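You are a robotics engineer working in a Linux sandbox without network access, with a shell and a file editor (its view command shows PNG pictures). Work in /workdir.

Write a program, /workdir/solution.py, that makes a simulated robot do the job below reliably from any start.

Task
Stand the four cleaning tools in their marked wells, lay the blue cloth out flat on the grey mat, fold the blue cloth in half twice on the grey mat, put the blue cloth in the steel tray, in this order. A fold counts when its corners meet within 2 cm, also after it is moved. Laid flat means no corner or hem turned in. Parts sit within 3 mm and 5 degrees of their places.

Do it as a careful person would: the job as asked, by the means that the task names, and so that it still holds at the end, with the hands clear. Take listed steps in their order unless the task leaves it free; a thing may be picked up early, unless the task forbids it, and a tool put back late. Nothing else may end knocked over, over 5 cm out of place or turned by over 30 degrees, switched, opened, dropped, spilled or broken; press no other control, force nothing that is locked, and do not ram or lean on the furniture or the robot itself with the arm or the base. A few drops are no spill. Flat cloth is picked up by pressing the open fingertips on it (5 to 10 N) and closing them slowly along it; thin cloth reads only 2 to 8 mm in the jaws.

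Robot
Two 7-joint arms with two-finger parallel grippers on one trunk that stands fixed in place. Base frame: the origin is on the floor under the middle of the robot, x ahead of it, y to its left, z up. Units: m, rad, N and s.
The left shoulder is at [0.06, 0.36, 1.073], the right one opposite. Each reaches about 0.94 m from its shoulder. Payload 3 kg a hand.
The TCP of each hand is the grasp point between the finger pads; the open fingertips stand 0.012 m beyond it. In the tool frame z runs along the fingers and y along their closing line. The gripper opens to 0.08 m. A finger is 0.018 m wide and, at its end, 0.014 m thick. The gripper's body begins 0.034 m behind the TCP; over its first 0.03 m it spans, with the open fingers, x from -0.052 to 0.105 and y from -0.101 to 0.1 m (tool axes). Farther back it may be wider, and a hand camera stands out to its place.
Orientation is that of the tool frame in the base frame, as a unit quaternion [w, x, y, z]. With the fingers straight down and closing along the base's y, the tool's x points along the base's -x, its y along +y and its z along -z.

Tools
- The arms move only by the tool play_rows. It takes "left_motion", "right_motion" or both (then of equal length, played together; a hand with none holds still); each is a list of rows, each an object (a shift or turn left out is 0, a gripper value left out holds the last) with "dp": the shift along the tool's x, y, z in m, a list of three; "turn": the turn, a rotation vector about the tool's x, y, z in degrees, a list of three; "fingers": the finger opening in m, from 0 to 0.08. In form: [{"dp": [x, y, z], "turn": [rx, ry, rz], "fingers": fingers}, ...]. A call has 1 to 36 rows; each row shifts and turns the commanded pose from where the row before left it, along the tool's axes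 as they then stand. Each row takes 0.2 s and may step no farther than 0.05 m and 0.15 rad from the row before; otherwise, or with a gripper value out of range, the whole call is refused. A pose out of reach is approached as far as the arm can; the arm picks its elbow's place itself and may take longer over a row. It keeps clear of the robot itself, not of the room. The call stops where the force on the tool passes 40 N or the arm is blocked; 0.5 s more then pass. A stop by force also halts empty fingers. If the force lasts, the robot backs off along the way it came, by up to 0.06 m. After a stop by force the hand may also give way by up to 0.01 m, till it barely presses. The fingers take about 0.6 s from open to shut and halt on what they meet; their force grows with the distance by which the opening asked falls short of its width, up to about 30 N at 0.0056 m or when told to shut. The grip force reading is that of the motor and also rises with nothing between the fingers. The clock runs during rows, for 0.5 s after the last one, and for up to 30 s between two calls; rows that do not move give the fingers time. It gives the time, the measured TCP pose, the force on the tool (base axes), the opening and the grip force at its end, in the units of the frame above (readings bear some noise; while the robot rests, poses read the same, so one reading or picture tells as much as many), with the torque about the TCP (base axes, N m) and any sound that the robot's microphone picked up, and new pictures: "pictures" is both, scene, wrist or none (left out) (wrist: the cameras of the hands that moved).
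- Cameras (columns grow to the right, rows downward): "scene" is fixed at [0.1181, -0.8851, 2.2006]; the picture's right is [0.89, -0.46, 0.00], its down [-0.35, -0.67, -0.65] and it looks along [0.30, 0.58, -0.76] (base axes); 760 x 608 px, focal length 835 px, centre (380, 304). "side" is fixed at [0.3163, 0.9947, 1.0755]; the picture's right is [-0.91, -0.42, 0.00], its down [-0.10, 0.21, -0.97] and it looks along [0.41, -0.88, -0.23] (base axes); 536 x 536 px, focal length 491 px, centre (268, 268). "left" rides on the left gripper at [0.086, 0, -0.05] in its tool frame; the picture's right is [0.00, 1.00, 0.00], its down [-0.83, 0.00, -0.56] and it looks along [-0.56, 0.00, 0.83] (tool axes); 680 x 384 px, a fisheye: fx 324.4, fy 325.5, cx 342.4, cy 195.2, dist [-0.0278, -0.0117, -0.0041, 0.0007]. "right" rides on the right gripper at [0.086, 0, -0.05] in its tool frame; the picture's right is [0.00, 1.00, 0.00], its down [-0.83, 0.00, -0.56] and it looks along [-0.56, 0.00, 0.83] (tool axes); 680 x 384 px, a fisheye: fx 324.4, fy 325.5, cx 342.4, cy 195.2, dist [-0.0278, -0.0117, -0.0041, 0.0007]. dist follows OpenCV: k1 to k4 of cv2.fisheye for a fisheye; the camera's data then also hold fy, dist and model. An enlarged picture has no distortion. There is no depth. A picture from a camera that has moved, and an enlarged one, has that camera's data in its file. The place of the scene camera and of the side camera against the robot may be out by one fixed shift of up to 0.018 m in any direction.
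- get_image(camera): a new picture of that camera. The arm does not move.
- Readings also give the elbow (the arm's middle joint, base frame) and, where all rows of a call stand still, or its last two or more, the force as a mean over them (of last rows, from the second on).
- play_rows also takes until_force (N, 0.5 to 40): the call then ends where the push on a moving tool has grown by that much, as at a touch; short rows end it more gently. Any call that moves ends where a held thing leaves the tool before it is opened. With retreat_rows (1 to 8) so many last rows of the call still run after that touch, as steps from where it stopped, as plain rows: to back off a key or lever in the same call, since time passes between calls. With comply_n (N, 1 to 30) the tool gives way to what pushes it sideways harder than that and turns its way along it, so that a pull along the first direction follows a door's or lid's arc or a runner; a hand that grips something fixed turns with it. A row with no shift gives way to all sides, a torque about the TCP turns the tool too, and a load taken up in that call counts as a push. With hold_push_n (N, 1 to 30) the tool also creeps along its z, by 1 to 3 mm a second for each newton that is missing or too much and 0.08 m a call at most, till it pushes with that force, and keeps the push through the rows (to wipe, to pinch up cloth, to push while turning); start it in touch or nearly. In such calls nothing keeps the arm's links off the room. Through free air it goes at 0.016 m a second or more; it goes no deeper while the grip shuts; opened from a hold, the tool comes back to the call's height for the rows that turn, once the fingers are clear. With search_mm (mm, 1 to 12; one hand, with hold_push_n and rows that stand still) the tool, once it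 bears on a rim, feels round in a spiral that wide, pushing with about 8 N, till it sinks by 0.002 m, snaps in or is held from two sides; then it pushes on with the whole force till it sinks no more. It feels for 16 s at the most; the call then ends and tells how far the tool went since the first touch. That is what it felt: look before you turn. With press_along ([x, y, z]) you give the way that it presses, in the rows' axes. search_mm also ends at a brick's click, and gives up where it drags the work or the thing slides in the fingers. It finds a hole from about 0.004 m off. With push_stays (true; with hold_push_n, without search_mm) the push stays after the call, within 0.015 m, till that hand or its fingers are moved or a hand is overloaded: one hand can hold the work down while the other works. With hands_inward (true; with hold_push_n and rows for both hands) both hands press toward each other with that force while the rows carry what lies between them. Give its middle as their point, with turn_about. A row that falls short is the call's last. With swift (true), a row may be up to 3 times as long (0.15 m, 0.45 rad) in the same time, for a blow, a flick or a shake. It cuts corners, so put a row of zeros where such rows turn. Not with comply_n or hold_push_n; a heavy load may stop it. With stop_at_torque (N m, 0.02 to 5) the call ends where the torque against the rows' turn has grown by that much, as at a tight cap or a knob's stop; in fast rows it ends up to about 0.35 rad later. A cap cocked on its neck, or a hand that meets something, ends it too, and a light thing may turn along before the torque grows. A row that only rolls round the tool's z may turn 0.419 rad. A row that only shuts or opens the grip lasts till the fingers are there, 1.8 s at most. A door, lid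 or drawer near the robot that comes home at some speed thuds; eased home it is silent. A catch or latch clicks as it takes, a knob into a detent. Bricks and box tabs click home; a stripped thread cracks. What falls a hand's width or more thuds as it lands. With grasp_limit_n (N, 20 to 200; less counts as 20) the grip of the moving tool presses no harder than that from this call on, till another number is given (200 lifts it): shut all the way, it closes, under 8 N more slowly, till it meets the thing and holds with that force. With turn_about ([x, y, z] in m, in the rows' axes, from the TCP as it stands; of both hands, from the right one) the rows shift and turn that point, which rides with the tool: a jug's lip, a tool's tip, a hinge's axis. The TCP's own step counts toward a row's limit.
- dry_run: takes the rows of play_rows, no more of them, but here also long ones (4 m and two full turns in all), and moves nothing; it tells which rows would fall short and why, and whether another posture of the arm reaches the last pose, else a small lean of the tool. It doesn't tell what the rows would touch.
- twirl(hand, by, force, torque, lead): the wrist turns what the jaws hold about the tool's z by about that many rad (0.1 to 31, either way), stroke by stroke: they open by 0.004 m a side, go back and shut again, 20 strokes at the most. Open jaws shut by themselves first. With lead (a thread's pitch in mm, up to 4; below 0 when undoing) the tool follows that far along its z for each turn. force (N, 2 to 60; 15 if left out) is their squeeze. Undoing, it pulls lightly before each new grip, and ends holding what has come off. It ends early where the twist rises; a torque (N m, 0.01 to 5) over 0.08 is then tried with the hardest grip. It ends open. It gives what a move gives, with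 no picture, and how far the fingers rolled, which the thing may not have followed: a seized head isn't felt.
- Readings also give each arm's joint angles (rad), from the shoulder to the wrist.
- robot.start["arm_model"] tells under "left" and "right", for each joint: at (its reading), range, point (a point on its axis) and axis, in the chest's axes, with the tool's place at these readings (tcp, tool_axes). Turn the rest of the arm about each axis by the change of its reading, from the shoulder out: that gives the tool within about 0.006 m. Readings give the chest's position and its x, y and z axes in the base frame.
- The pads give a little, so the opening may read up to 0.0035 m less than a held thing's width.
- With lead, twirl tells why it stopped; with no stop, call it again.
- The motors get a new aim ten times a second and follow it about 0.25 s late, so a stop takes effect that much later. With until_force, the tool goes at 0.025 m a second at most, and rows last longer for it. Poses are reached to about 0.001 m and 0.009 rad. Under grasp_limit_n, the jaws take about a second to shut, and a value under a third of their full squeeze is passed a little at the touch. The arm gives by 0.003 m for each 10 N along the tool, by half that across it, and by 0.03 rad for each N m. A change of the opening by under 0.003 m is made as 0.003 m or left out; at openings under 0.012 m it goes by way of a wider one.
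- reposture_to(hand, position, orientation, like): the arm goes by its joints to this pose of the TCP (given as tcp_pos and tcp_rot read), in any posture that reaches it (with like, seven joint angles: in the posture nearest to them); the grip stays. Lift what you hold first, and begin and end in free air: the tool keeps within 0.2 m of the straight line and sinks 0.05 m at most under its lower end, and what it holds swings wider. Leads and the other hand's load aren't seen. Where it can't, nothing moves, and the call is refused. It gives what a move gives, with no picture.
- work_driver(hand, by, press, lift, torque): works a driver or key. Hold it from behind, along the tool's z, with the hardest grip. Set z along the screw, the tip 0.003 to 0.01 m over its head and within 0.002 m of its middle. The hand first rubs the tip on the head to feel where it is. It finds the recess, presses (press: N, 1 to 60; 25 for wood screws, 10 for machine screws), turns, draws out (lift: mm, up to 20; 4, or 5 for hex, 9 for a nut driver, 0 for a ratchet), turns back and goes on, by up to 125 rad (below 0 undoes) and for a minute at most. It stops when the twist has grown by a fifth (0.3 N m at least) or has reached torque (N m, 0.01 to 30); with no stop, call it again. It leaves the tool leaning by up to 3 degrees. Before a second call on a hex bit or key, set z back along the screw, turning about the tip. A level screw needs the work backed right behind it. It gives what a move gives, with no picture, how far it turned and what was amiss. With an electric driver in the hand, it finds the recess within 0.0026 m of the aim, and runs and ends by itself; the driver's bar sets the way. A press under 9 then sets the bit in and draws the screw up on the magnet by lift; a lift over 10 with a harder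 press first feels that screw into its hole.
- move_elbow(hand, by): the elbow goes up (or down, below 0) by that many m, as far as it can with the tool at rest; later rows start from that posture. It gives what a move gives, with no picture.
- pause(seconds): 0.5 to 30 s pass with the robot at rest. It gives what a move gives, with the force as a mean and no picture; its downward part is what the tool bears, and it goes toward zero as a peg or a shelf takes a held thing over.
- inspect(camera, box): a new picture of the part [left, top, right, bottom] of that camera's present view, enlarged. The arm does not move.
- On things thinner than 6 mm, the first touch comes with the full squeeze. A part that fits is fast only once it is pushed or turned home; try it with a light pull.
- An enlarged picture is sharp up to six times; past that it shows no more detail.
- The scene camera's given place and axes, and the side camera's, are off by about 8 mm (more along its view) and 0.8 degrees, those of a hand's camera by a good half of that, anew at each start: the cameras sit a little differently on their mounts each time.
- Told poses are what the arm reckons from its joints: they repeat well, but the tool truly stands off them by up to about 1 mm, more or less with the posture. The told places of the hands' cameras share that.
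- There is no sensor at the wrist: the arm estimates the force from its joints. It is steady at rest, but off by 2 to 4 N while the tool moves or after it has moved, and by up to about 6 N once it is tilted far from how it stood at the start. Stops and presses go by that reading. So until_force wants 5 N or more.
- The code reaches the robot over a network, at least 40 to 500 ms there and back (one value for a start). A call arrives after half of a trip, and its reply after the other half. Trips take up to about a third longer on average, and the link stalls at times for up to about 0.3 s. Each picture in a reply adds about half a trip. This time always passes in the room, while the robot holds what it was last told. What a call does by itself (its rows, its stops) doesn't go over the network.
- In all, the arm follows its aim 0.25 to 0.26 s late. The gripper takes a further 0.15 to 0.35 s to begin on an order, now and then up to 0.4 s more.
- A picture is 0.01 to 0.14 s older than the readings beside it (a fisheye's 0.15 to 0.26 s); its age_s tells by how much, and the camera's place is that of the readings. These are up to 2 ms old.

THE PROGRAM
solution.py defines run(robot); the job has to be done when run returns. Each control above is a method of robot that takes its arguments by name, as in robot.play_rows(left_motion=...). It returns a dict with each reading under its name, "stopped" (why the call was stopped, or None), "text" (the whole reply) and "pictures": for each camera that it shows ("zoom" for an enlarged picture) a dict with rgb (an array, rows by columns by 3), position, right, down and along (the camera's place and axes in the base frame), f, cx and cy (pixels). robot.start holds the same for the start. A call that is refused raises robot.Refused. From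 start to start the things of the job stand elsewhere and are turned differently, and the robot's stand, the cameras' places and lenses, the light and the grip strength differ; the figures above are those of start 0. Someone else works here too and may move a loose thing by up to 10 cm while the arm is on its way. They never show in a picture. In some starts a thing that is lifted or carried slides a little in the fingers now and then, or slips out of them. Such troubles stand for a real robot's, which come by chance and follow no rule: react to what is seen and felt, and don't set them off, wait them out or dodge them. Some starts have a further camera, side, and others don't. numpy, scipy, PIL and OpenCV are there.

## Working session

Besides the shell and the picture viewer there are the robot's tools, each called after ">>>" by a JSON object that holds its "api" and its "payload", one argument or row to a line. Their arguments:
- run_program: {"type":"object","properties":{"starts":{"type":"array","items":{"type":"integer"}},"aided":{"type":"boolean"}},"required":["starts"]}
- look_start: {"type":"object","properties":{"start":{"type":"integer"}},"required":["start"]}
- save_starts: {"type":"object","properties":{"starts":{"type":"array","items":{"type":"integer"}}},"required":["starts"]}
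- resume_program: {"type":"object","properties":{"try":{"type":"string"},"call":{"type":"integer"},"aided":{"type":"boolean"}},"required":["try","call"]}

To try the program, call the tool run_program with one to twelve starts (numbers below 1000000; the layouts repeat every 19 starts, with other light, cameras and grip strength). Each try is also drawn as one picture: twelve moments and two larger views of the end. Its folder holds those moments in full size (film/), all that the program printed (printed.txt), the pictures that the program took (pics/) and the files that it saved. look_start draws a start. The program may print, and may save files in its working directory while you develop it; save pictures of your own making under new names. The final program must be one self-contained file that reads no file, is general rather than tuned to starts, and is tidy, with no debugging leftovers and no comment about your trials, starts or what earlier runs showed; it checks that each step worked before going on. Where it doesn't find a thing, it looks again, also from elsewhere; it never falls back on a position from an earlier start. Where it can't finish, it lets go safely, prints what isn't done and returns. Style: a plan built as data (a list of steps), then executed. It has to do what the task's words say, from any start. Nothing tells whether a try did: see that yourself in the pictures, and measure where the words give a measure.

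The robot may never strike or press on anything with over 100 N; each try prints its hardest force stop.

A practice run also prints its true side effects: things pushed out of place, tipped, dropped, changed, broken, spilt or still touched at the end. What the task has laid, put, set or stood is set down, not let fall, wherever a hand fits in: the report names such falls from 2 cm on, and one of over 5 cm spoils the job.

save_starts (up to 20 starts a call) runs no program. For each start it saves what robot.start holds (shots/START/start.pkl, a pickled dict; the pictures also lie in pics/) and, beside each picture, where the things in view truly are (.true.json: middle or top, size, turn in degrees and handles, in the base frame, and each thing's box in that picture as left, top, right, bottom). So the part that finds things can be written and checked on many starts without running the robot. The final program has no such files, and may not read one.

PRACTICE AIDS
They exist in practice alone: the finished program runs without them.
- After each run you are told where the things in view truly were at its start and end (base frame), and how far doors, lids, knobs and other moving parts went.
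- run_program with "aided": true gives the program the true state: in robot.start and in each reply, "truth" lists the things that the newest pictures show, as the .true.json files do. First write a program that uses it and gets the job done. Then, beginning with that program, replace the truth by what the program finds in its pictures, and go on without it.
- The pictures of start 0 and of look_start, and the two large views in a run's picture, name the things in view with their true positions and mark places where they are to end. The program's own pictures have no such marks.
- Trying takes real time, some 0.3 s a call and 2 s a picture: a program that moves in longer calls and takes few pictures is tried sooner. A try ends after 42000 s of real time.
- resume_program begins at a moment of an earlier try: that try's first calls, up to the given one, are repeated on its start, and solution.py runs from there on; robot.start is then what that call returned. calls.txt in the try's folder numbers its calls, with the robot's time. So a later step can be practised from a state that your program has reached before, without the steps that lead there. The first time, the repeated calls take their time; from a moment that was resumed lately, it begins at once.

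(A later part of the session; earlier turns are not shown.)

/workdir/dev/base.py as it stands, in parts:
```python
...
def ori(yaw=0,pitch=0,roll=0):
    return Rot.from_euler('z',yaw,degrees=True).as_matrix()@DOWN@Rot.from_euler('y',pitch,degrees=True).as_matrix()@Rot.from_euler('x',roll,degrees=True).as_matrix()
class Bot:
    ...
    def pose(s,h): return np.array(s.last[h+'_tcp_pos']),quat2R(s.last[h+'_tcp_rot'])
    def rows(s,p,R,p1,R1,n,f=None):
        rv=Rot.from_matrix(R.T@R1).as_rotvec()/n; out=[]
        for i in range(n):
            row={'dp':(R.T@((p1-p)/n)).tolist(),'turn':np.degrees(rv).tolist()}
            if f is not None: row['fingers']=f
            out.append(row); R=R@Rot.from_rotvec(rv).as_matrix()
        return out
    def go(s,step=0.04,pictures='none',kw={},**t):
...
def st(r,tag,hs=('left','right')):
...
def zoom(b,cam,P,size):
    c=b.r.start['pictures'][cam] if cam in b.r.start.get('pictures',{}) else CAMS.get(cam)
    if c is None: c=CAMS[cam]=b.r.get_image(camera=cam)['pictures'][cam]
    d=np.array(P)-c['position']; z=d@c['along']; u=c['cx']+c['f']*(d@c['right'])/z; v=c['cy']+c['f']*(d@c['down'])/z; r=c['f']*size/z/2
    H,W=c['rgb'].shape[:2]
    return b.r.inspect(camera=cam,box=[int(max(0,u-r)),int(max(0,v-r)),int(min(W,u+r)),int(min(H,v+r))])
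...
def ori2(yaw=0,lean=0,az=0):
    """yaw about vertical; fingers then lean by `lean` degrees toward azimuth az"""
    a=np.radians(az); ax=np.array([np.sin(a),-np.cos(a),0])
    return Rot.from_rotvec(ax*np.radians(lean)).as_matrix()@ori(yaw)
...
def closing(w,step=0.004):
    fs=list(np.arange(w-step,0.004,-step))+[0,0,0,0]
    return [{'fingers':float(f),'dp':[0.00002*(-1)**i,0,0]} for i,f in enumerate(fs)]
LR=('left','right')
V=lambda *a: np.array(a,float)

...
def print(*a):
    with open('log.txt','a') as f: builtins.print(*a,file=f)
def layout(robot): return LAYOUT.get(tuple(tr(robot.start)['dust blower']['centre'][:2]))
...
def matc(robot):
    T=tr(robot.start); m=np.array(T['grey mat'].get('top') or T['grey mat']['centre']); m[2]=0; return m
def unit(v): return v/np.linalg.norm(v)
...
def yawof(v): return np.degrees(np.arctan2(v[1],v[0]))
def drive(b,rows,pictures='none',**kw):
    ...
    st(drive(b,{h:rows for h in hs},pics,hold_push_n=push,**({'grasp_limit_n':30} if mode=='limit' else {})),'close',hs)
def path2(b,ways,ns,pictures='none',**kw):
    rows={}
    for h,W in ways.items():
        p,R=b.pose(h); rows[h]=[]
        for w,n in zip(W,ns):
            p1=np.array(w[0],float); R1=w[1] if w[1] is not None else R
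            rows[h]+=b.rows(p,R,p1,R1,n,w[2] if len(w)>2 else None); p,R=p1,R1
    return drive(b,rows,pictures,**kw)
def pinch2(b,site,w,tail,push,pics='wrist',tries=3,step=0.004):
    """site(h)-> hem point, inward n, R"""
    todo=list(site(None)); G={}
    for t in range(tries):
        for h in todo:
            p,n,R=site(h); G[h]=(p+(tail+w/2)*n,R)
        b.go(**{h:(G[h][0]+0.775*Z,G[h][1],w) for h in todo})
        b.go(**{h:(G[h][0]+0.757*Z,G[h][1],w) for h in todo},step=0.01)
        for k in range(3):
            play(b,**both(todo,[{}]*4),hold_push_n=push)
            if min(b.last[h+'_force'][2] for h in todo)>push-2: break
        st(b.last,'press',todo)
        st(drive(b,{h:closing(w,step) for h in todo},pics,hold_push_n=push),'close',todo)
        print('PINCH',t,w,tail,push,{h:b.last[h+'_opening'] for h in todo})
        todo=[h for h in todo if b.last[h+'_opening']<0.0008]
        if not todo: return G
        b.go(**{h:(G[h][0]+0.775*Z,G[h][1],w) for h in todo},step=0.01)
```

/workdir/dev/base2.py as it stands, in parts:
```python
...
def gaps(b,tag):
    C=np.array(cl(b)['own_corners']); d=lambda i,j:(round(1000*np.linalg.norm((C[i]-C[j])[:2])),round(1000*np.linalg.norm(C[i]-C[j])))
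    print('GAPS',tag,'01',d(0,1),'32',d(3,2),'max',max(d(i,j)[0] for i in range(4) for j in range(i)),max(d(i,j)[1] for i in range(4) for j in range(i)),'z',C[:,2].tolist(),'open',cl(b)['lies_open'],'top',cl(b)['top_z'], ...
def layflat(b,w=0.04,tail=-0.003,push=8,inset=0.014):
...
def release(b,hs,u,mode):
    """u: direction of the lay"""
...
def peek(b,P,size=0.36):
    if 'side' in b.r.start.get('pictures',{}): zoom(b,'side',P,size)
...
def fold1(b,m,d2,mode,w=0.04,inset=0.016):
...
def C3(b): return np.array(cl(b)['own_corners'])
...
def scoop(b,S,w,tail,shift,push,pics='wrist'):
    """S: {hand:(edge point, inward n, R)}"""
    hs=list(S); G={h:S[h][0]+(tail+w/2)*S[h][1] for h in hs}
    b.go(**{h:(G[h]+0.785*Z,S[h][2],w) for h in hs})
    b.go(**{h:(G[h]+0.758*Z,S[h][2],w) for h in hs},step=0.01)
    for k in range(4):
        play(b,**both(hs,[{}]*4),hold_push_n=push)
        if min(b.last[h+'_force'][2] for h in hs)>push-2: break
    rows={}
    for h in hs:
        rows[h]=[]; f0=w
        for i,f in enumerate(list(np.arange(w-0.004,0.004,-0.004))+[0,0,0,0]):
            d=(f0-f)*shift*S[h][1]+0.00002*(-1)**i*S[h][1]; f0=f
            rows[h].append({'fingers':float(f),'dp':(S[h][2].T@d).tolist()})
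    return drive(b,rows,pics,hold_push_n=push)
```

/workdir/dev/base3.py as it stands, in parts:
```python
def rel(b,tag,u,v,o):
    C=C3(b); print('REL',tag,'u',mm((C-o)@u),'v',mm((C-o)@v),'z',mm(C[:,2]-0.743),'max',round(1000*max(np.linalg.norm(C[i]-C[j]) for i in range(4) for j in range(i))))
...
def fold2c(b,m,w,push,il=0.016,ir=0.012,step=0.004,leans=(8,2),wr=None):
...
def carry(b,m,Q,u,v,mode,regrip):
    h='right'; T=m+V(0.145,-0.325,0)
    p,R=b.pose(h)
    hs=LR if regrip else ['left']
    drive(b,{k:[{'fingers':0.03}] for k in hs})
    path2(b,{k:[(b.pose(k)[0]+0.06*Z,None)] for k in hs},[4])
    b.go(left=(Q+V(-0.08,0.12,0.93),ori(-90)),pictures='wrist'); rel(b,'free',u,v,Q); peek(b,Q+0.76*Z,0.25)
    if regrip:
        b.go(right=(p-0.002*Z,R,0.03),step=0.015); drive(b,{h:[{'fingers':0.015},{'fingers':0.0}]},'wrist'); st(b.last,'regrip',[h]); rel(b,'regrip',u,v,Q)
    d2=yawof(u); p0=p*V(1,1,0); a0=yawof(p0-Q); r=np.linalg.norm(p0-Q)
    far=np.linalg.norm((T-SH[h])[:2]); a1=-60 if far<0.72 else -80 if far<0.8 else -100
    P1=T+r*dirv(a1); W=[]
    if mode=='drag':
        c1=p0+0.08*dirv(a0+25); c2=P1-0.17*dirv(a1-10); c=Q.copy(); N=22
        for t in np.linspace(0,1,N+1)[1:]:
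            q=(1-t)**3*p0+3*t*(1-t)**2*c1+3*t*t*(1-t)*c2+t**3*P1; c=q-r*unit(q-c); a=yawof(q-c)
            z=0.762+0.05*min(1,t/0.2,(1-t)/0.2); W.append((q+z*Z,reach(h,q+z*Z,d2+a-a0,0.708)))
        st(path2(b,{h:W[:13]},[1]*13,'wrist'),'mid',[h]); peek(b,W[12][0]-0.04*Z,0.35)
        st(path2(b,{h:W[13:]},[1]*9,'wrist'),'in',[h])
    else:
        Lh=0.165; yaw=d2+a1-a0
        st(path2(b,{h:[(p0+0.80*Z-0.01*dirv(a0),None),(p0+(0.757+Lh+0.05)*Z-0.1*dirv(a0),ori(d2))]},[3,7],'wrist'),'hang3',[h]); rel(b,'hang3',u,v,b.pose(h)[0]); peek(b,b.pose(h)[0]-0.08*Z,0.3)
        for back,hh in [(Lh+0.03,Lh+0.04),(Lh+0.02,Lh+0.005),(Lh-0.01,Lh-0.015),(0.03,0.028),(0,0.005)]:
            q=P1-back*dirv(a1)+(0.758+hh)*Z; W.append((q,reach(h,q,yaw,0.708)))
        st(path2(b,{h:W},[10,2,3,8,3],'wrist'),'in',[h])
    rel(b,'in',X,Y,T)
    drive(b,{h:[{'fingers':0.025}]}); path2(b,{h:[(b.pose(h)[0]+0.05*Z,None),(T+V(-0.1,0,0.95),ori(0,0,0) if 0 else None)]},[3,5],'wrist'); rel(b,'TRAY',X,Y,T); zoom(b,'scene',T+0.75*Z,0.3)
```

```bash
cd /workdir; for d in runs/014_start*; do echo "== $d"; grep -hE "^(var|REL|GAPS)|STOP|leant|meet|reach" $d/log.txt | cut -c1-130; done
```

```text
== runs/014_start0
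var (0.05, 8, 0.016, 0.004, 'drag', 0)
     ['right hand out of reach, approached as far as the arm can: row 10 (row 10: the arm is stretched; short by 0.022 m and 0.087
GAPS FOLD1 01 (33, 33) 32 (28, 28) max 281 281 z [0.743, 0.741, 0.743, 0.742] open 0.33 top 0.776 [[0.802, 0.308, 0.743], [0.886, 
     ['left hand out of reach, approached as far as the arm can: row 1 (row 1: the arm is stretched; short by 0.019 m and 0.07 rad
REL before u [-16, 16, 14, -14] v [-140, -132, 139, 133] z [0, -2, 0, -1] max 281
     ['right hand out of reach, approached as far as the arm can: row 2 (row 2: the arm is stretched; short by 0.0 m and 0.0 rad)'
REL closed u [-16, 16, 14, -14] v [-140, -132, 139, 133] z [0, -2, 0, -1] max 281
     ['left hand out of reach, approached as far as the arm can: row 1 (row 1: the arm is stretched; short by 0.029 m and 0.0 rad)
REL hang u [-16, 16, 14, -14] v [-140, -132, 139, 133] z [0, -2, 0, -1] max 281
[697s t=88.2]   stop: l p[0.8432, 0.2641, 0.8558] F[-0.3, 0.9, 2.6] o0.0417 g0.1 r p[0.7492, 0.1328, 0.8683] F[-1.9, 0.9, 1.3] o0.
     ['left hand out of reach, approached as far as the arm can: row 2 (row 2: the arm would meet the other arm; short by 0.013 m 
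[706s t=90.5]   stop: l p[0.8323, 0.2648, 0.8531] F[-0.7, -1.3, 0.2] o0.0417 g0.1 r p[0.7365, 0.141, 0.8677] F[-1.4, 1.3, 2.5] o0.
     ['left hand out of reach, approached as far as the arm can: row 2 (row 2: the arm would meet the other arm; short by 0.013 m 
     ['left hand out of reach, approached as far as the arm can: row 1 (row 1: the arm would meet the other arm; short by 0.007 m 
REL laid u [198, 230, 227, 200] v [-103, -95, 177, 170] z [0, -2, 0, -1] max 281
REL free u [198, 230, 227, 200] v [-103, -95, 177, 170] z [0, -2, 0, -1] max 281
== runs/014_start1
var (0.06, 8, 0.016, 0.004, 'hang', 0)
GAPS FOLD1 01 (5, 5) 32 (6, 6) max 278 278 z [0.747, 0.746, 0.746, 0.747] open 0.52 top 0.757 [[0.496, 0.225, 0.751], [0.707, 0.04
REL before u [2, -2, 3, -3] v [-137, -139, 137, 138] z [4, 3, 3, 4] max 278
REL closed u [5, -1, 6, -9] v [-111, -113, 108, 115] z [3, 2, 0, 4] max 228
REL hang u [7, 1, 0, -41] v [-19, -27, 10, 20] z [23, 25, 20, 0] max 68
REL laid u [64, 63, 66, 29] v [67, 61, 74, 94] z [0, 0, 0, 2] max 47
REL free u [61, 61, 63, 27] v [69, 63, 75, 96] z [1, 0, 1, 2] max 47
[1104s t=109.5]   stop: l p[0.5645, 0.3067, 0.9344] F[-0.9, 0.1, 0.4] o0.0299 g0.0 r p[0.6476, 0.1876, 0.9342] F[2.7, 2.4, -0.9] o
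     ['right hand out of reach, approached as far as the arm can: row 10 (row 10: the arm would meet the other arm; short by 0.027
[1104s t=109.5] hang3: r p[0.6476, 0.1876, 0.9342] F[2.7, 2.4, -0.9] o0.0028 g14.3 STOP stopped in row 10 (right hand): the force 
     ['right hand out of reach, approached as far as the arm can: row 10 (row 10: the arm would meet the other arm; short by 0.027
REL hang3 u [49, 51, 52, 38] v [5, -5, 38, 42] z [24, 30, 33, 37] max 49
REL in u [-1, 8, -35, -46] v [101, 101, 94, 78] z [21, 10, 2, 2] max 59
REL TRAY u [-1, 8, -33, -46] v [101, 101, 96, 80] z [20, 10, 2, 2] max 58
== runs/014_start11
var (0.06, 8, 0.016, 0.003, 'drag', 1)
GAPS FOLD1 01 (5, 5) 32 (17, 18) max 275 275 z [0.745, 0.745, 0.762, 0.756] open 0.52 top 0.762 [[0.492, 0.128, 0.749], [0.704, -0
REL before u [2, -2, 9, -9] v [-135, -138, 136, 137] z [2, 2, 19, 13] max 275
REL closed u [2, -4, 19, -1] v [-108, -111, 106, 117] z [2, 1, 10, 10] max 228
REL hang u [-1, -6, 8, -24] v [-6, -15, 19, 32] z [19, 20, 18, 6] max 52
REL laid u [67, 67, 85, 43] v [62, 52, 70, 46] z [0, 0, 0, -1] max 48
REL free u [65, 66, 83, 42] v [65, 55, 77, 48] z [0, 0, 0, -1] max 50
REL regrip u [65, 66, 81, 42] v [65, 55, 78, 48] z [0, 0, 0, -1] max 49
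== runs/014_start12
var (0.06, 8, 0.008, 0.004, 'drag', 0)
[151s t=20.5]   stop: l p[0.4294, -0.1053, 0.7541] F[-0.2, -0.2, -0.4] o0.0018 g29.3 r p[0.3839, -0.3334, 0.7534] F[-0.6, -0.1, 4.
GAPS FOLD1 01 (4, 4) 32 (25, 27) max 279 279 z [0.745, 0.746, 0.743, 0.753] open 0.52 top 0.757 [[0.395, 0.128, 0.752], [0.605, -0
REL before u [0, 0, 13, -13] v [-136, -139, 136, 139] z [2, 3, 0, 10] max 279
REL closed u [4, -3, 22, -3] v [-111, -113, 109, 114] z [3, 1, 2, 13] max 228
REL hang u [10, 2, 10, -15] v [-8, -20, 23, 24] z [26, 23, 21, 11] max 49
REL laid u [70, 66, 85, 62] v [67, 64, 74, 85] z [0, 0, 0, 5] max 26
REL free u [67, 63, 80, 58] v [70, 67, 79, 88] z [0, 0, 0, 5] max 25
== runs/014_start14
var (0.06, 4, 0.016, 0.004, 'hang', 1)
GAPS FOLD1 01 (4, 4) 32 (6, 6) max 278 278 z [0.747, 0.747, 0.749, 0.749] open 0.53 top 0.757 [[0.445, 0.176, 0.751], [0.656, -0.0
REL before u [0, 0, 3, -3] v [-136, -139, 137, 138] z [4, 4, 6, 6] max 278
REL closed u [3, 0, 2, -23] v [-108, -112, 109, 124] z [4, 3, 0, 7] max 236
REL hang u [-1, -3, -3, -42] v [-20, -27, 13, 22] z [23, 25, 21, 1] max 67
REL laid u [63, 64, 64, -7] v [66, 60, 74, 51] z [0, 0, 0, 0] max 74
REL free u [59, 61, 60, -9] v [68, 63, 79, 52] z [0, 0, 0, -1] max 74
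REL regrip u [54, 56, 48, -14] v [67, 62, 75, 50] z [0, 0, 2, -1] max 71
[1159s t=119.1]   stop: l p[0.5164, 0.2557, 0.9346] F[-1.2, -1.3, -1.4] o0.0298 g0.1 r p[0.5967, 0.1327, 0.9371] F[-1.3, 1.3, -0.4
     ['right hand out of reach, approached as far as the arm can: row 10 (row 10: the arm would meet the other arm; short by 0.017
[1159s t=119.1] hang3: r p[0.5967, 0.1327, 0.9371] F[-1.3, 1.3, -0.4] o0.0037 g3.5 STOP stopped in row 10 (right hand): the force 
     ['right hand out of reach, approached as far as the arm can: row 10 (row 10: the arm would meet the other arm; short by 0.017
REL hang3 u [29, 43, 29, 22] v [-2, -32, 56, 25] z [31, 33, 46, 57] max 90
REL in u [-20, 36, -49, -33] v [85, 92, 66, 50] z [2, 3, 40, 19] max 96
REL TRAY u [-20, 36, -55, -30] v [85, 92, 71, 51] z [2, 3, 25, 16] max 96
== runs/014_start15
var (0.06, 8, 0.028, 0.004, 'hang', 0)
GAPS FOLD1 01 (2, 4) 32 (6, 6) max 278 279 z [0.743, 0.746, 0.749, 0.748] open 0.53 top 0.757 [[0.495, 0.124, 0.751], [0.707, -0.0
REL before u [1, -1, 3, -3] v [-139, -138, 138, 139] z [0, 3, 6, 5] max 279
REL closed u [1, -3, 2, -6] v [-113, -111, 110, 114] z [0, 3, 4, 4] max 226
REL hang u [6, -7, -12, -29] v [-13, -16, 27, 27] z [23, 18, 16, 5] max 56
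REL laid u [88, 75, 73, 56] v [48, 45, 75, 84] z [2, 0, 1, 5] max 48
REL free u [84, 72, 70, 54] v [46, 44, 74, 83] z [2, 0, 1, 5] max 48
[1186s t=113.9]   stop: l p[0.5613, 0.2014, 0.9346] F[-4.1, 1.1, -2.9] o0.0296 g0.1 r p[0.6446, 0.0825, 0.9316] F[1.0, -3.2, -0.4]
     ['right hand out of reach, approached as far as the arm can: row 10 (row 10: the arm would meet the other arm; short by 0.017
[1186s t=113.9] hang3: r p[0.6446, 0.0825, 0.9316] F[1.0, -3.2, -0.4] o0.0023 g43.0 STOP stopped in row 10 (right hand): the force
     ['right hand out of reach, approached as far as the arm can: row 10 (row 10: the arm would meet the other arm; short by 0.017
REL hang3 u [38, 39, 38, 2] v [-13, -16, 20, -8] z [16, 36, 27, 21] max 45
REL in u [31, 78, -29, -2] v [96, 80, 91, 96] z [2, 3, 3, 11] max 108
REL TRAY u [31, 78, -27, 0] v [96, 81, 93, 96] z [2, 4, 2, 11] max 106
== runs/014_start2
var (0.06, 16, 0.016, 0.004, 'drag', 0)
[151s t=25.8]   stop: l p[0.5627, -0.1523, 0.7539] F[0.7, -0.1, 0.0] o0.0059 g0.0 r p[0.5235, -0.3824, 0.7532] F[0.2, 0.3, 1.9] o0
GAPS FOLD1 01 (4, 4) 32 (4, 4) max 277 277 z [0.747, 0.747, 0.752, 0.751] open 0.52 top 0.757 [[0.544, 0.076, 0.75], [0.756, -0.10
REL before u [1, -1, 2, -2] v [-135, -140, 137, 138] z [4, 4, 9, 8] max 277
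REL closed u [2, -2, 3, -5] v [-111, -115, 109, 111] z [4, 2, 6, 5] max 226
REL hang u [-7, -19, -18, -45] v [-11, -15, 28, 34] z [13, 14, 13, 0] max 60
REL laid u [62, 53, 67, -4] v [45, 44, 69, 31] z [0, 0, 0, -1] max 81
REL free u [62, 54, 67, -4] v [45, 43, 70, 31] z [0, 0, 0, -1] max 82
== runs/014_start3
var (0.05, 4, 0.016, 0.004, 'hang', 0)
     ['right hand out of reach, approached as far as the arm can: row 10 (row 10: the arm is stretched; short by 0.02 m and 0.07 r
GAPS FOLD1 01 (51, 51) 32 (8, 8) max 276 276 z [0.743, 0.741, 0.744, 0.743] open 0.27 top 0.789 [[0.801, 0.222, 0.758], [0.902, -0
     ['left hand out of reach, approached as far as the arm can: row 1 (row 1: the arm is stretched; short by 0.021 m and 0.07 rad
REL before u [-25, 25, 3, -3] v [-139, -128, 136, 130] z [0, -2, 1, 0] max 276
REL closed u [-25, 25, 3, -3] v [-139, -128, 136, 130] z [0, -2, 1, 0] max 276
     ['left hand out of reach, approached as far as the arm can: row 1 (row 1: the arm is stretched; short by 0.032 m and 0.0 rad)
REL hang u [-25, 25, 3, -3] v [-139, -128, 136, 130] z [0, -2, 1, 0] max 276
     ['right hand out of reach, approached as far as the arm can: row 2 (row 2: the arm would meet the other arm; short by 0.038 m
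REL laid u [178, 228, 206, 201] v [-176, -166, 98, 93] z [0, -2, 1, 0] max 276
REL free u [178, 228, 206, 201] v [-176, -166, 98, 93] z [0, -2, 1, 0] max 276
[686s t=97.2]   stop: l p[0.6118, 0.2488, 0.9369] F[-0.1, -0.5, 0.0] o0.03 g0.1 r p[0.6763, 0.1219, 0.9311] F[0.7, -0.9, -1.8] o0.
     ['right hand out of reach, approached as far as the arm can: row 10 (row 10: the arm would meet the other arm; short by 0.016
[686s t=97.2] hang3: r p[0.6763, 0.1219, 0.9311] F[0.7, -0.9, -1.8] o0.0099 g0.0 STOP stopped in row 10 (right hand): the force on
     ['right hand out of reach, approached as far as the arm can: row 10 (row 10: the arm would meet the other arm; short by 0.016
REL hang3 u [190, 240, 218, 213] v [-176, -165, 99, 93] z [0, -2, 1, 0] max 276
== runs/014_start5
var (0.07, 8, 0.016, 0.004, 'drag', 1)
GAPS FOLD1 01 (2, 2) 32 (7, 7) max 277 277 z [0.746, 0.747, 0.749, 0.749] open 0.52 top 0.757 [[0.393, 0.125, 0.751], [0.605, -0.0
REL before u [0, 0, 3, -3] v [-136, -139, 137, 139] z [3, 4, 6, 6] max 277
REL closed u [1, -3, 6, -9] v [-108, -108, 106, 112] z [4, 3, 4, 5] max 220
REL hang u [8, 5, -2, -31] v [-15, -20, 16, 5] z [17, 19, 15, 1] max 48
REL laid u [73, 76, 72, 47] v [68, 54, 78, 89] z [0, 0, 3, 2] max 45
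REL free u [77, 79, 74, 50] v [66, 54, 78, 89] z [0, 0, 4, 2] max 45
REL regrip u [74, 76, 63, 39] v [65, 53, 77, 84] z [0, 0, 5, 2] max 48
== runs/014_start7
var (0.05, 16, 0.016, 0.004, 'drag', 1)
GAPS FOLD1 01 (6, 6) 32 (5, 5) max 277 277 z [0.743, 0.743, 0.749, 0.748] open 0.53 top 0.757 [[0.445, 0.075, 0.751], [0.656, -0.1
REL before u [-2, 2, 2, -2] v [-135, -140, 137, 137] z [0, 0, 6, 5] max 277
REL closed u [-4, -3, 6, -1] v [-120, -124, 114, 116] z [0, 0, 4, 3] max 240
REL hang u [-9, -9, 4, -16] v [-5, -23, 17, 16] z [7, 9, 18, 4] max 43
REL laid u [66, 65, 85, 70] v [67, 65, 64, 68] z [1, 0, 0, 4] max 20
REL free u [69, 67, 88, 73] v [59, 56, 58, 60] z [1, 0, 0, 3] max 21
REL regrip u [79, 78, 93, 81] v [60, 58, 52, 59] z [1, 0, 1, 4] max 16
== runs/014_start8
var (0.06, 25, 0.016, 0.004, 'hang', 1)
GAPS FOLD1 01 (1, 1) 32 (7, 7) max 276 276 z [0.746, 0.747, 0.749, 0.748] open 0.52 top 0.758 [[0.442, 0.076, 0.75], [0.655, -0.10
REL before u [0, 0, 3, -3] v [-137, -138, 138, 137] z [3, 4, 6, 5] max 276
REL closed u [0, -3, 7, 0] v [-114, -114, 107, 105] z [2, 3, 5, 3] max 222
REL hang u [0, 0, -3, -19] v [-14, -18, 34, 40] z [12, 13, 11, 1] max 62
REL laid u [76, 77, 71, 24] v [56, 49, 69, 45] z [0, 0, 12, 0] max 54
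REL free u [76, 76, 74, 25] v [55, 47, 70, 47] z [0, 0, 8, 0] max 55
REL regrip u [75, 77, 60, 24] v [57, 49, 75, 46] z [0, 0, 15, 0] max 53
[1069s t=110.1]   stop: l p[0.5141, 0.1558, 0.939] F[0.7, 1.4, -1.0] o0.0303 g0.0 r p[0.5943, 0.034, 0.9399] F[1.0, 0.1, -1.3] o0.
     ['right hand out of reach, approached as far as the arm can: row 10 (row 10: the arm would meet the other arm; short by 0.016
[1069s t=110.1] hang3: r p[0.5943, 0.034, 0.9399] F[1.0, 0.1, -1.3] o0.0027 g20.0 STOP stopped in row 10 (left hand): the force on
     ['right hand out of reach, approached as far as the arm can: row 10 (row 10: the arm would meet the other arm; short by 0.016
REL hang3 u [29, 29, 62, 36] v [-11, -26, 32, -11] z [34, 39, 43, 24] max 67
REL in u [26, 55, -50, -30] v [100, 102, 68, 94] z [25, 14, 2, 11] max 111
REL TRAY u [29, 55, -49, -29] v [99, 102, 70, 94] z [26, 13, 2, 10] max 109
== runs/014_start9
var (0.055, 12, 0.016, 0.012, 'drag', 0)
[213s t=26.9]   stop: l p[0.5217, -0.0368, 0.7889] F[1.1, 1.2, 0.1] o0.0018 g22.0 r p[0.4773, -0.2671, 0.7901] F[1.2, 0.2, -0.9] o
GAPS FOLD1 01 (15, 15) 32 (13, 13) max 291 291 z [0.748, 0.746, 0.744, 0.744] open 0.52 top 0.756 [[0.497, 0.168, 0.747], [0.702, 
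REL before u [-3, 3, 2, -2] v [-146, -132, 145, 133] z [5, 3, 1, 1] max 291
REL closed u [-2, 4, 3, -2] v [-128, -110, 120, 111] z [5, 3, 0, 0] max 248
REL hang u [1, 10, 27, -5] v [-19, -21, 36, 8] z [3, 26, 27, 1] max 66
REL laid u [74, 78, 99, 64] v [42, 52, 67, 45] z [0, 3, 0, -1] max 41
REL free u [72, 75, 93, 62] v [44, 54, 73, 47] z [0, 3, 1, -1] max 41
```

```bash
cd /workdir; ls runs/014_start1/pics | grep png | tr '\n' ' '; python - <<'EOF'
import glob,cv2,numpy as np
rows=[]
for s in (1,2,5,7,12,14):
    f=sorted(glob.glob(f'runs/014_start{s}/pics/*zoom.png'))
    ims=[cv2.resize(cv2.imread(x),(400,400),interpolation=cv2.INTER_AREA) for x in f[:3]]
    r=np.hstack(ims); cv2.putText(r,str(s),(3,18),0,0.7,(0,255,255),2); rows.append(r[60:340])
cv2.imwrite('/tmp/a.png',np.vstack(rows))
EOF
```

```text
000_left.png 000_right.png 000_scene.png 000_side.png 012_left.png 012_right.png 019_left.png 019_right.png 026_left.png 026_right.png 028_left.png 028_right.png 033_left.png 033_right.png 035_zoom.png 037_left.png 037_right.png 042_left.png 042_right.png 044_left.png 044_right.png 045_zoom.png 046_left.png 046_right.png 050_left.png 051_zoom.png 053_right.png 054_zoom.png 055_right.png 058_right.png 059_zoom.png 
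```

View /tmp/a.png

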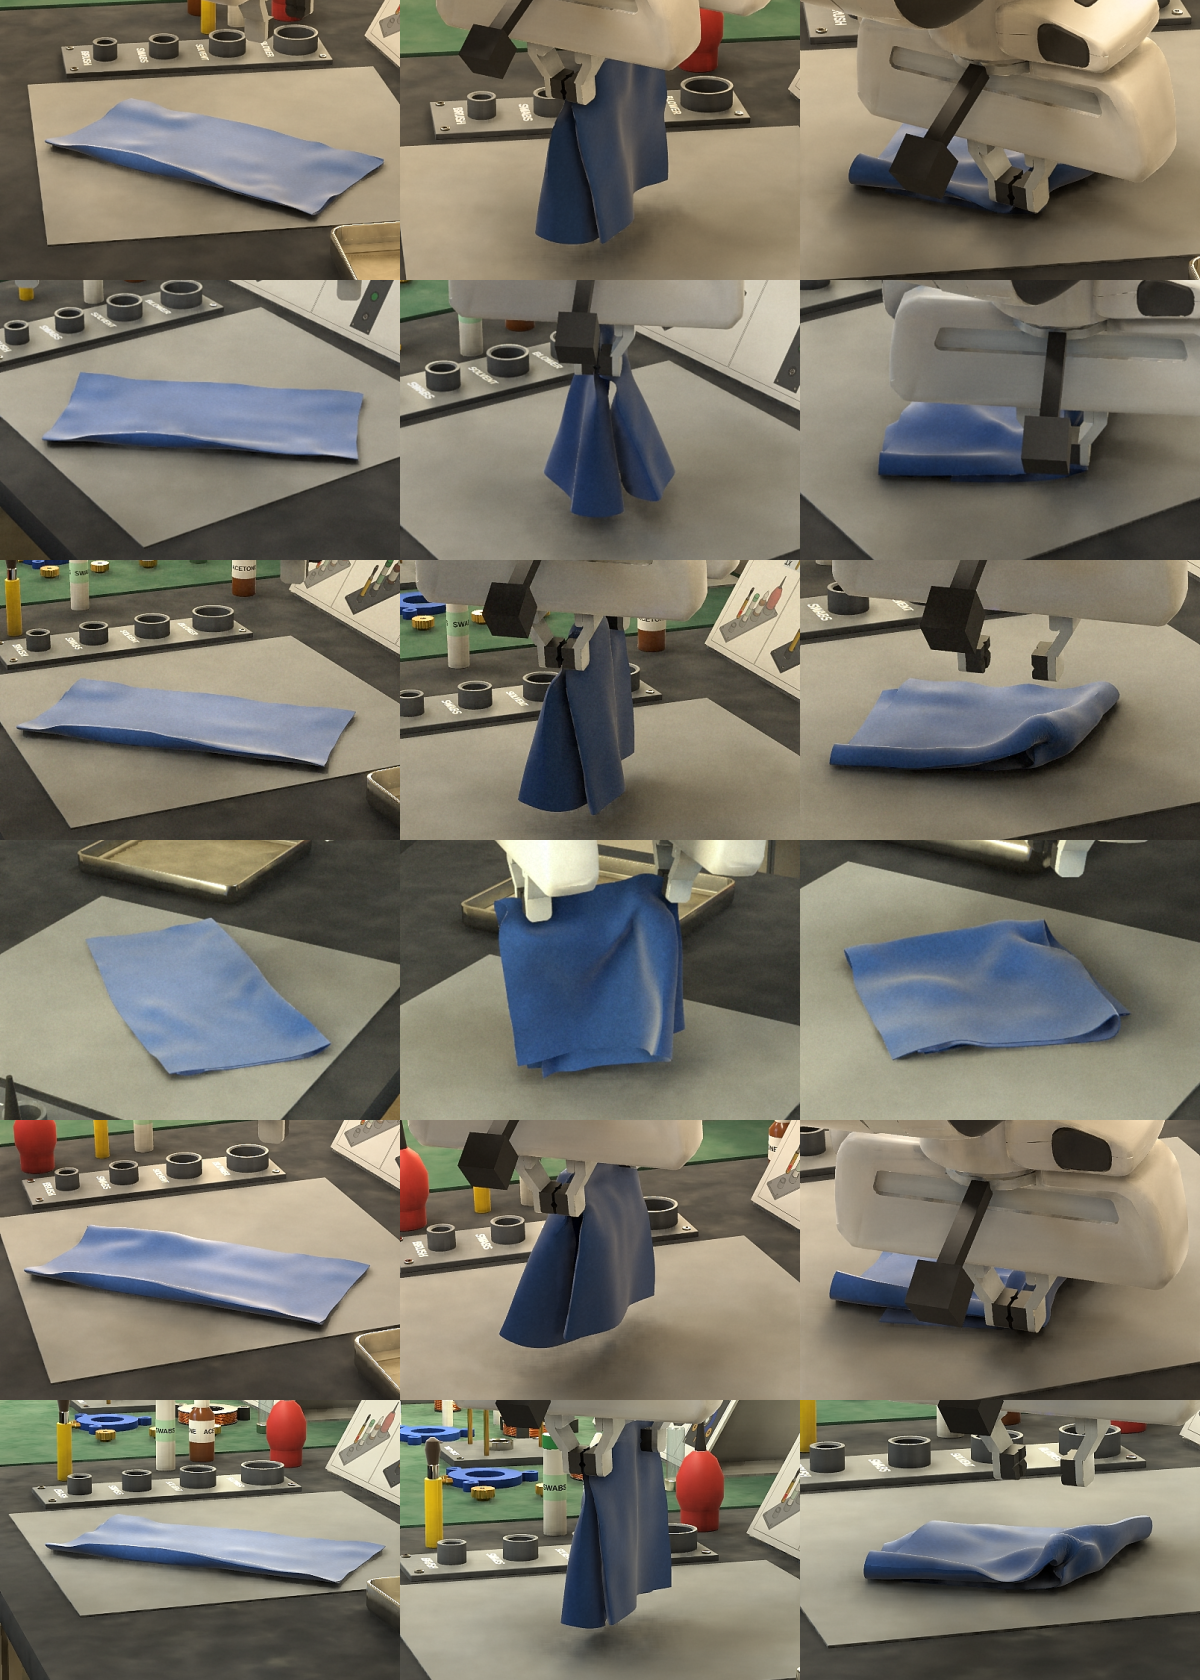

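```bash
cd /workdir; python - <<'EOF'
import glob,cv2,numpy as np
rows=[]
for s in (1,2,5,7,12,14):
    z=sorted(glob.glob(f'runs/014_start{s}/pics/*zoom.png'))[1]; n=int(z.split('/')[-1][:3])
    L=[f for f in sorted(glob.glob(f'runs/014_start{s}/pics/*left.png'))]
    i=max(k for k,f in enumerate(L) if int(f.split('/')[-1][:3])<n)
    ims=[(255*(cv2.imread(x)[120:384,190:490]/255.)**0.7).astype(np.uint8) for x in L[i-1:i+3]]
    r=np.hstack(ims); cv2.putText(r,str(s),(3,18),0,0.7,(0,255,255),2); rows.append(r)
cv2.imwrite('/tmp/a.png',np.vstack(rows))
EOF
```

```text
(no output)
```

View /tmp/a.png

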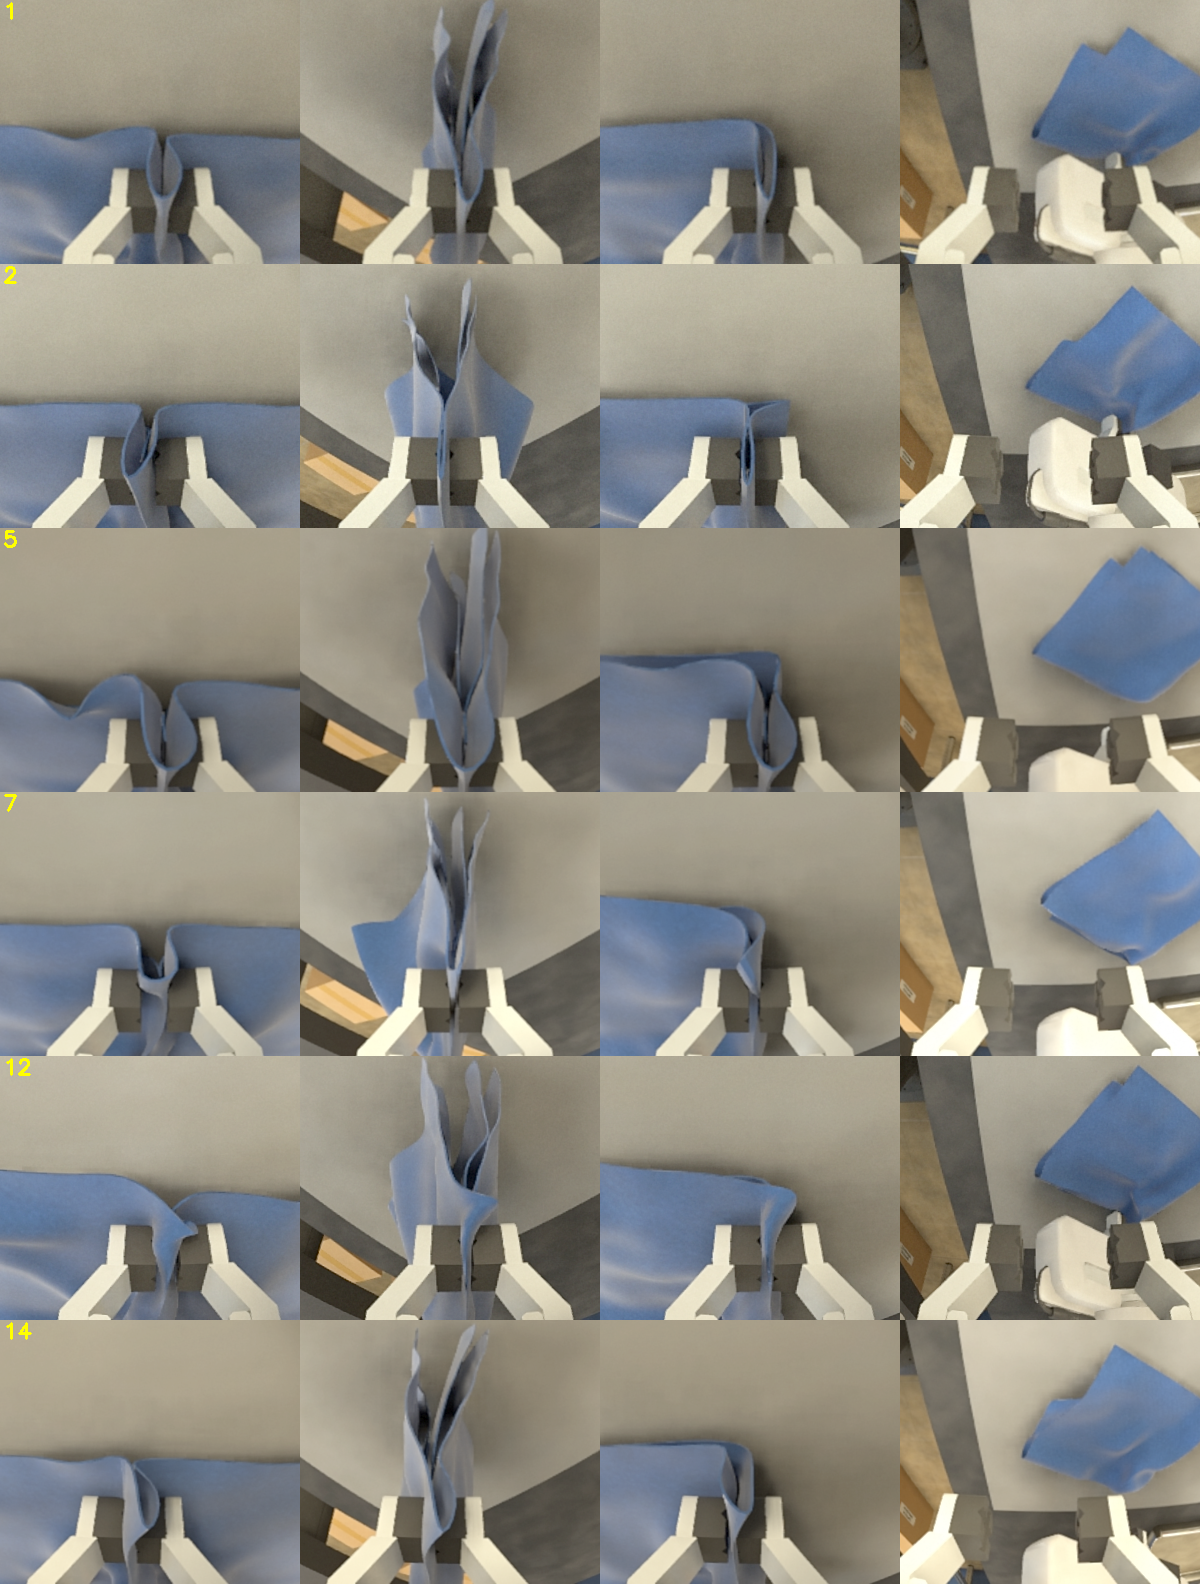

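```bash
cd /workdir; python - <<'EOF'
import glob,cv2,numpy as np
rows=[]
for ss in ((1,5,14),(8,11,15)):
  ims=[]
  for s in ss:
    z=sorted(glob.glob(f'runs/014_start{s}/pics/*zoom.png'))[1]; n=int(z.split('/')[-1][:3])
    L=[f for f in sorted(glob.glob(f'runs/014_start{s}/pics/*left.png'))]
    i=max(k for k,f in enumerate(L) if int(f.split('/')[-1][:3])<n)
    ims.append(cv2.resize((255*(cv2.imread(L[i])[115:365,290:410]/255.)**0.7).astype(np.uint8),None,fx=3.2,fy=3.2,interpolation=cv2.INTER_CUBIC))
  rows.append(np.hstack(ims))
cv2.imwrite('/tmp/a.png',np.vstack(rows))
EOF
```

```text
(no output)
```

View /tmp/a.png

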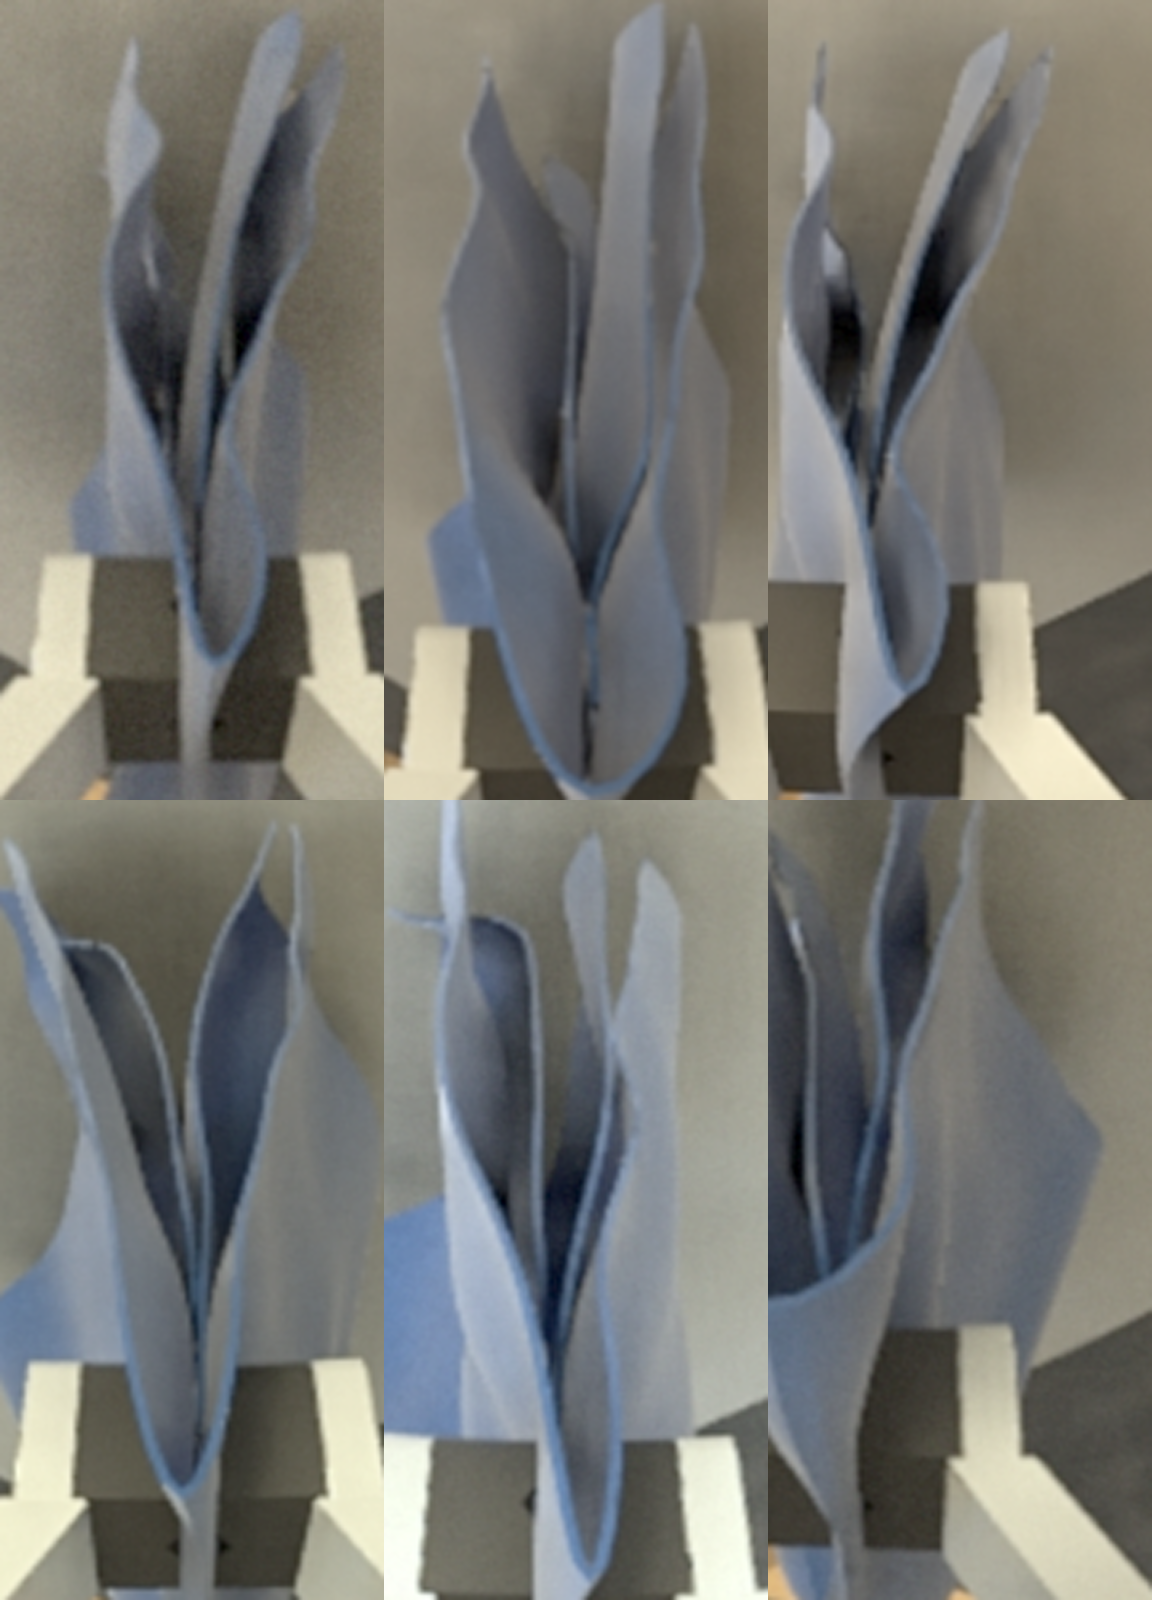

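```bash
cd /workdir; python - <<'EOF'
s=open('dev/base.py').read()
s=s.replace("""        rv=Rot.from_matrix(R.T@R1).as_rotvec()/n; out=[]""","""        rv=Rot.from_matrix(R.T@R1).as_rotvec()/n; out=[]""")
old=s[s.index("def path2("):s.index("def pinch2(")]
new='''def path2(b,ways,ns,pictures='none',**kw):
    rows={h:[] for h in ways}; cur={h:b.pose(h) for h in ways}
    for k,n in enumerate(ns):
        nxt={h:(np.array(W[k][0],float),W[k][1] if W[k][1] is not None else cur[h][1]) for h,W in ways.items()}
        for h in ways: n=max(n,int(np.ceil(np.linalg.norm(nxt[h][0]-cur[h][0])/0.049)),int(np.ceil(Rot.from_matrix(cur[h][1].T@nxt[h][1]).magnitude()/0.145)))
        for h,W in ways.items(): rows[h]+=b.rows(*cur[h],*nxt[h],n,W[k][2] if len(W[k])>2 else None)
        cur=nxt
    return drive(b,rows,pictures,**kw)
'''
s=s.replace(old,new)
s=s.replace("""    fs=list(np.arange(w-step,0.004,-step))+[0,0,0,0]""","""    fs=list(np.arange(w-step,SHUT[0]+0.0035,-step))+[SHUT[0]]*4 if not SHUT[0] else list(np.arange(w-step,0.0119,-step))+[SHUT[0]]*5""")
s=s.replace("LR=('left','right')","LR=('left','right')\nSHUT=[0.0]")
open('dev/base.py','w').write(s)
s=open('dev/base2.py').read()
s=s.replace("for i,f in enumerate(list(np.arange(w-0.004,0.004,-0.004))+[0,0,0,0]):","for i,f in enumerate([r['fingers'] for r in closing(w)]):") 
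open('dev/base2.py','w').write(s)
s=open('dev/base3.py').read()
s=s.replace("b.go(left=(Q+V(-0.08,0.12,0.93),ori(-90)),pictures='wrist')","b.go(left=(Q+V(-0.08,0.12,0.93),ori(-90)),pictures='wrist'); b.go(left=(Q+V(-0.1,0.3,1.0),ori(-90)))")
s+='''
def endover(b,m,w,ik,il,rel_mode,roll=2.5):
    C=C3(b); A=(C[0]+C[1])/2; B=(C[2]+C[3])/2; v=unit((B-A)*V(1,1,0)); u=np.array([v[1],-v[0],0]); d2=yawof(u)
    K=C[[3,2]][np.argmax(C[[3,2]]@v)]*V(1,1,0); o=B*V(1,1,0)
    rr=lambda R,r: Rot.from_rotvec(np.radians(r)*V(np.sin(np.radians(d2-90)),-np.cos(np.radians(d2-90)),0)).as_matrix()@R
    R0={'right':ori2(d2,12,d2),'left':ori2(d2-180,4,d2+180)}
    S={'right':(K-(0.134-il)*u,-v,rr(R0['right'],roll)),'left':(K-ik*u,-v,rr(R0['left'],roll))}
    b.go(right=(S['right'][0]+0.9*Z-0.06*u-0.1*Y,S['right'][2]),left=(S['left'][0]+0.9*Z+0.05*Y,S['left'][2]))
    st(b.go(**{h:(S[h][0]+0.82*Z,S[h][2],w) for h in LR},pictures='wrist'),'over'); rel(b,'before',u,v,o)
    st(scoop(b,S,w,-0.005,0.5,8),'scoop'); rel(b,'closed',u,v,o)
    e=w-0.005; P={h:b.pose(h)[0]*V(1,1,0) for h in LR}; r=0.138-e
    W={h:[(P[h]-r*(1-np.cos(a))*v+(0.762+0.85*r*np.sin(a))*Z,R0[h]) for a in np.radians([15,30,50,70,90,110,130,150])] for h in LR}
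    st(path2(b,{h:W[h][:5] for h in LR},[1]*5,'wrist'),'top'); rel(b,'top',u,v,o); peek(b,o-0.138*v-0.069*u+0.8*Z,0.3)
    path2(b,{h:W[h][5:] for h in LR},[1]*3)
    C=C3(b); tgt=(C[0]+C[1])/2*V(1,1,0)+e*v; dv=(tgt-P['left'])@v; du=(tgt-(C[2]+C[3])/2)@u
    st(path2(b,{h:[(P[h]+dv*v+du*u+0.772*Z,None)] for h in LR},[4],'wrist'),'down'); rel(b,'down',u,v,o)
    release(b,LR,-v,rel_mode); rel(b,'FOLD2',u,v,o); Q=tgt+(0.069-e)*v-0.069*u
    b.go(left=(Q+V(-0.1,0.3,1.0),ori(-90)),right=(Q+V(-0.2,-0.2,1.05),ori(90))); peek(b,Q+0.76*Z,0.25); zoom(b,'scene',Q+0.76*Z,0.25)
def guard(f):
    def run(robot):
        try: f(robot)
        except Exception:
            import traceback; print('CRASH',traceback.format_exc()[-600:])
    return run
'''
open('dev/base3.py','w').write(s)
EOF
cat dev/base.py dev/base2.py dev/base3.py > solution.py; cat >> solution.py <<'EOF'
@guard
def run(robot):
    b=Bot(robot); L=layout(robot); m=matc(robot)
    var={0:('A',.003),3:('A',.004),2:('A',.005),4:('A',.007),
         5:('B',.04),12:('B',.05),14:('B',.04),18:('B',.05),
         7:('E',.04,.016,.016,'push',0),8:('E',.04,.035,.014,'push',0),9:('E',.04,.016,.016,'push',.006),11:('E',.032,.035,.014,'free',.005)}[L]; print('var',var)
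    if var[0]=='A':
        SHUT[0]=var[1]
        if not layflat(b): return
        gaps(b,'FLAT'); b.go(right=(m+V(-0.2,-0.2,1.05),None),left=(m+V(-0.2,0.2,1.05),None)); peek(b,m+0.75*Z,0.4)
        fold1(b,m,30,'pivot'); return
    if not layflat(b): return
    if var[0]=='B':
        if not fold1(b,m+V(-0.05,-0.34,0),30,'pivot'): return
        Q,u,v=fold2c(b,m,var[1],8,0.016,0.012,0.004,(16,8))
        carry(b,m,Q,u,v,'drag',0)
    else:
        if not fold1(b,m,45,'pivot'): return
        SHUT[0]=var[5]; endover(b,m,*var[1:5])
EOF
python -c "import ast;ast.parse(open('solution.py').read())"
```

```text
(no output)
```

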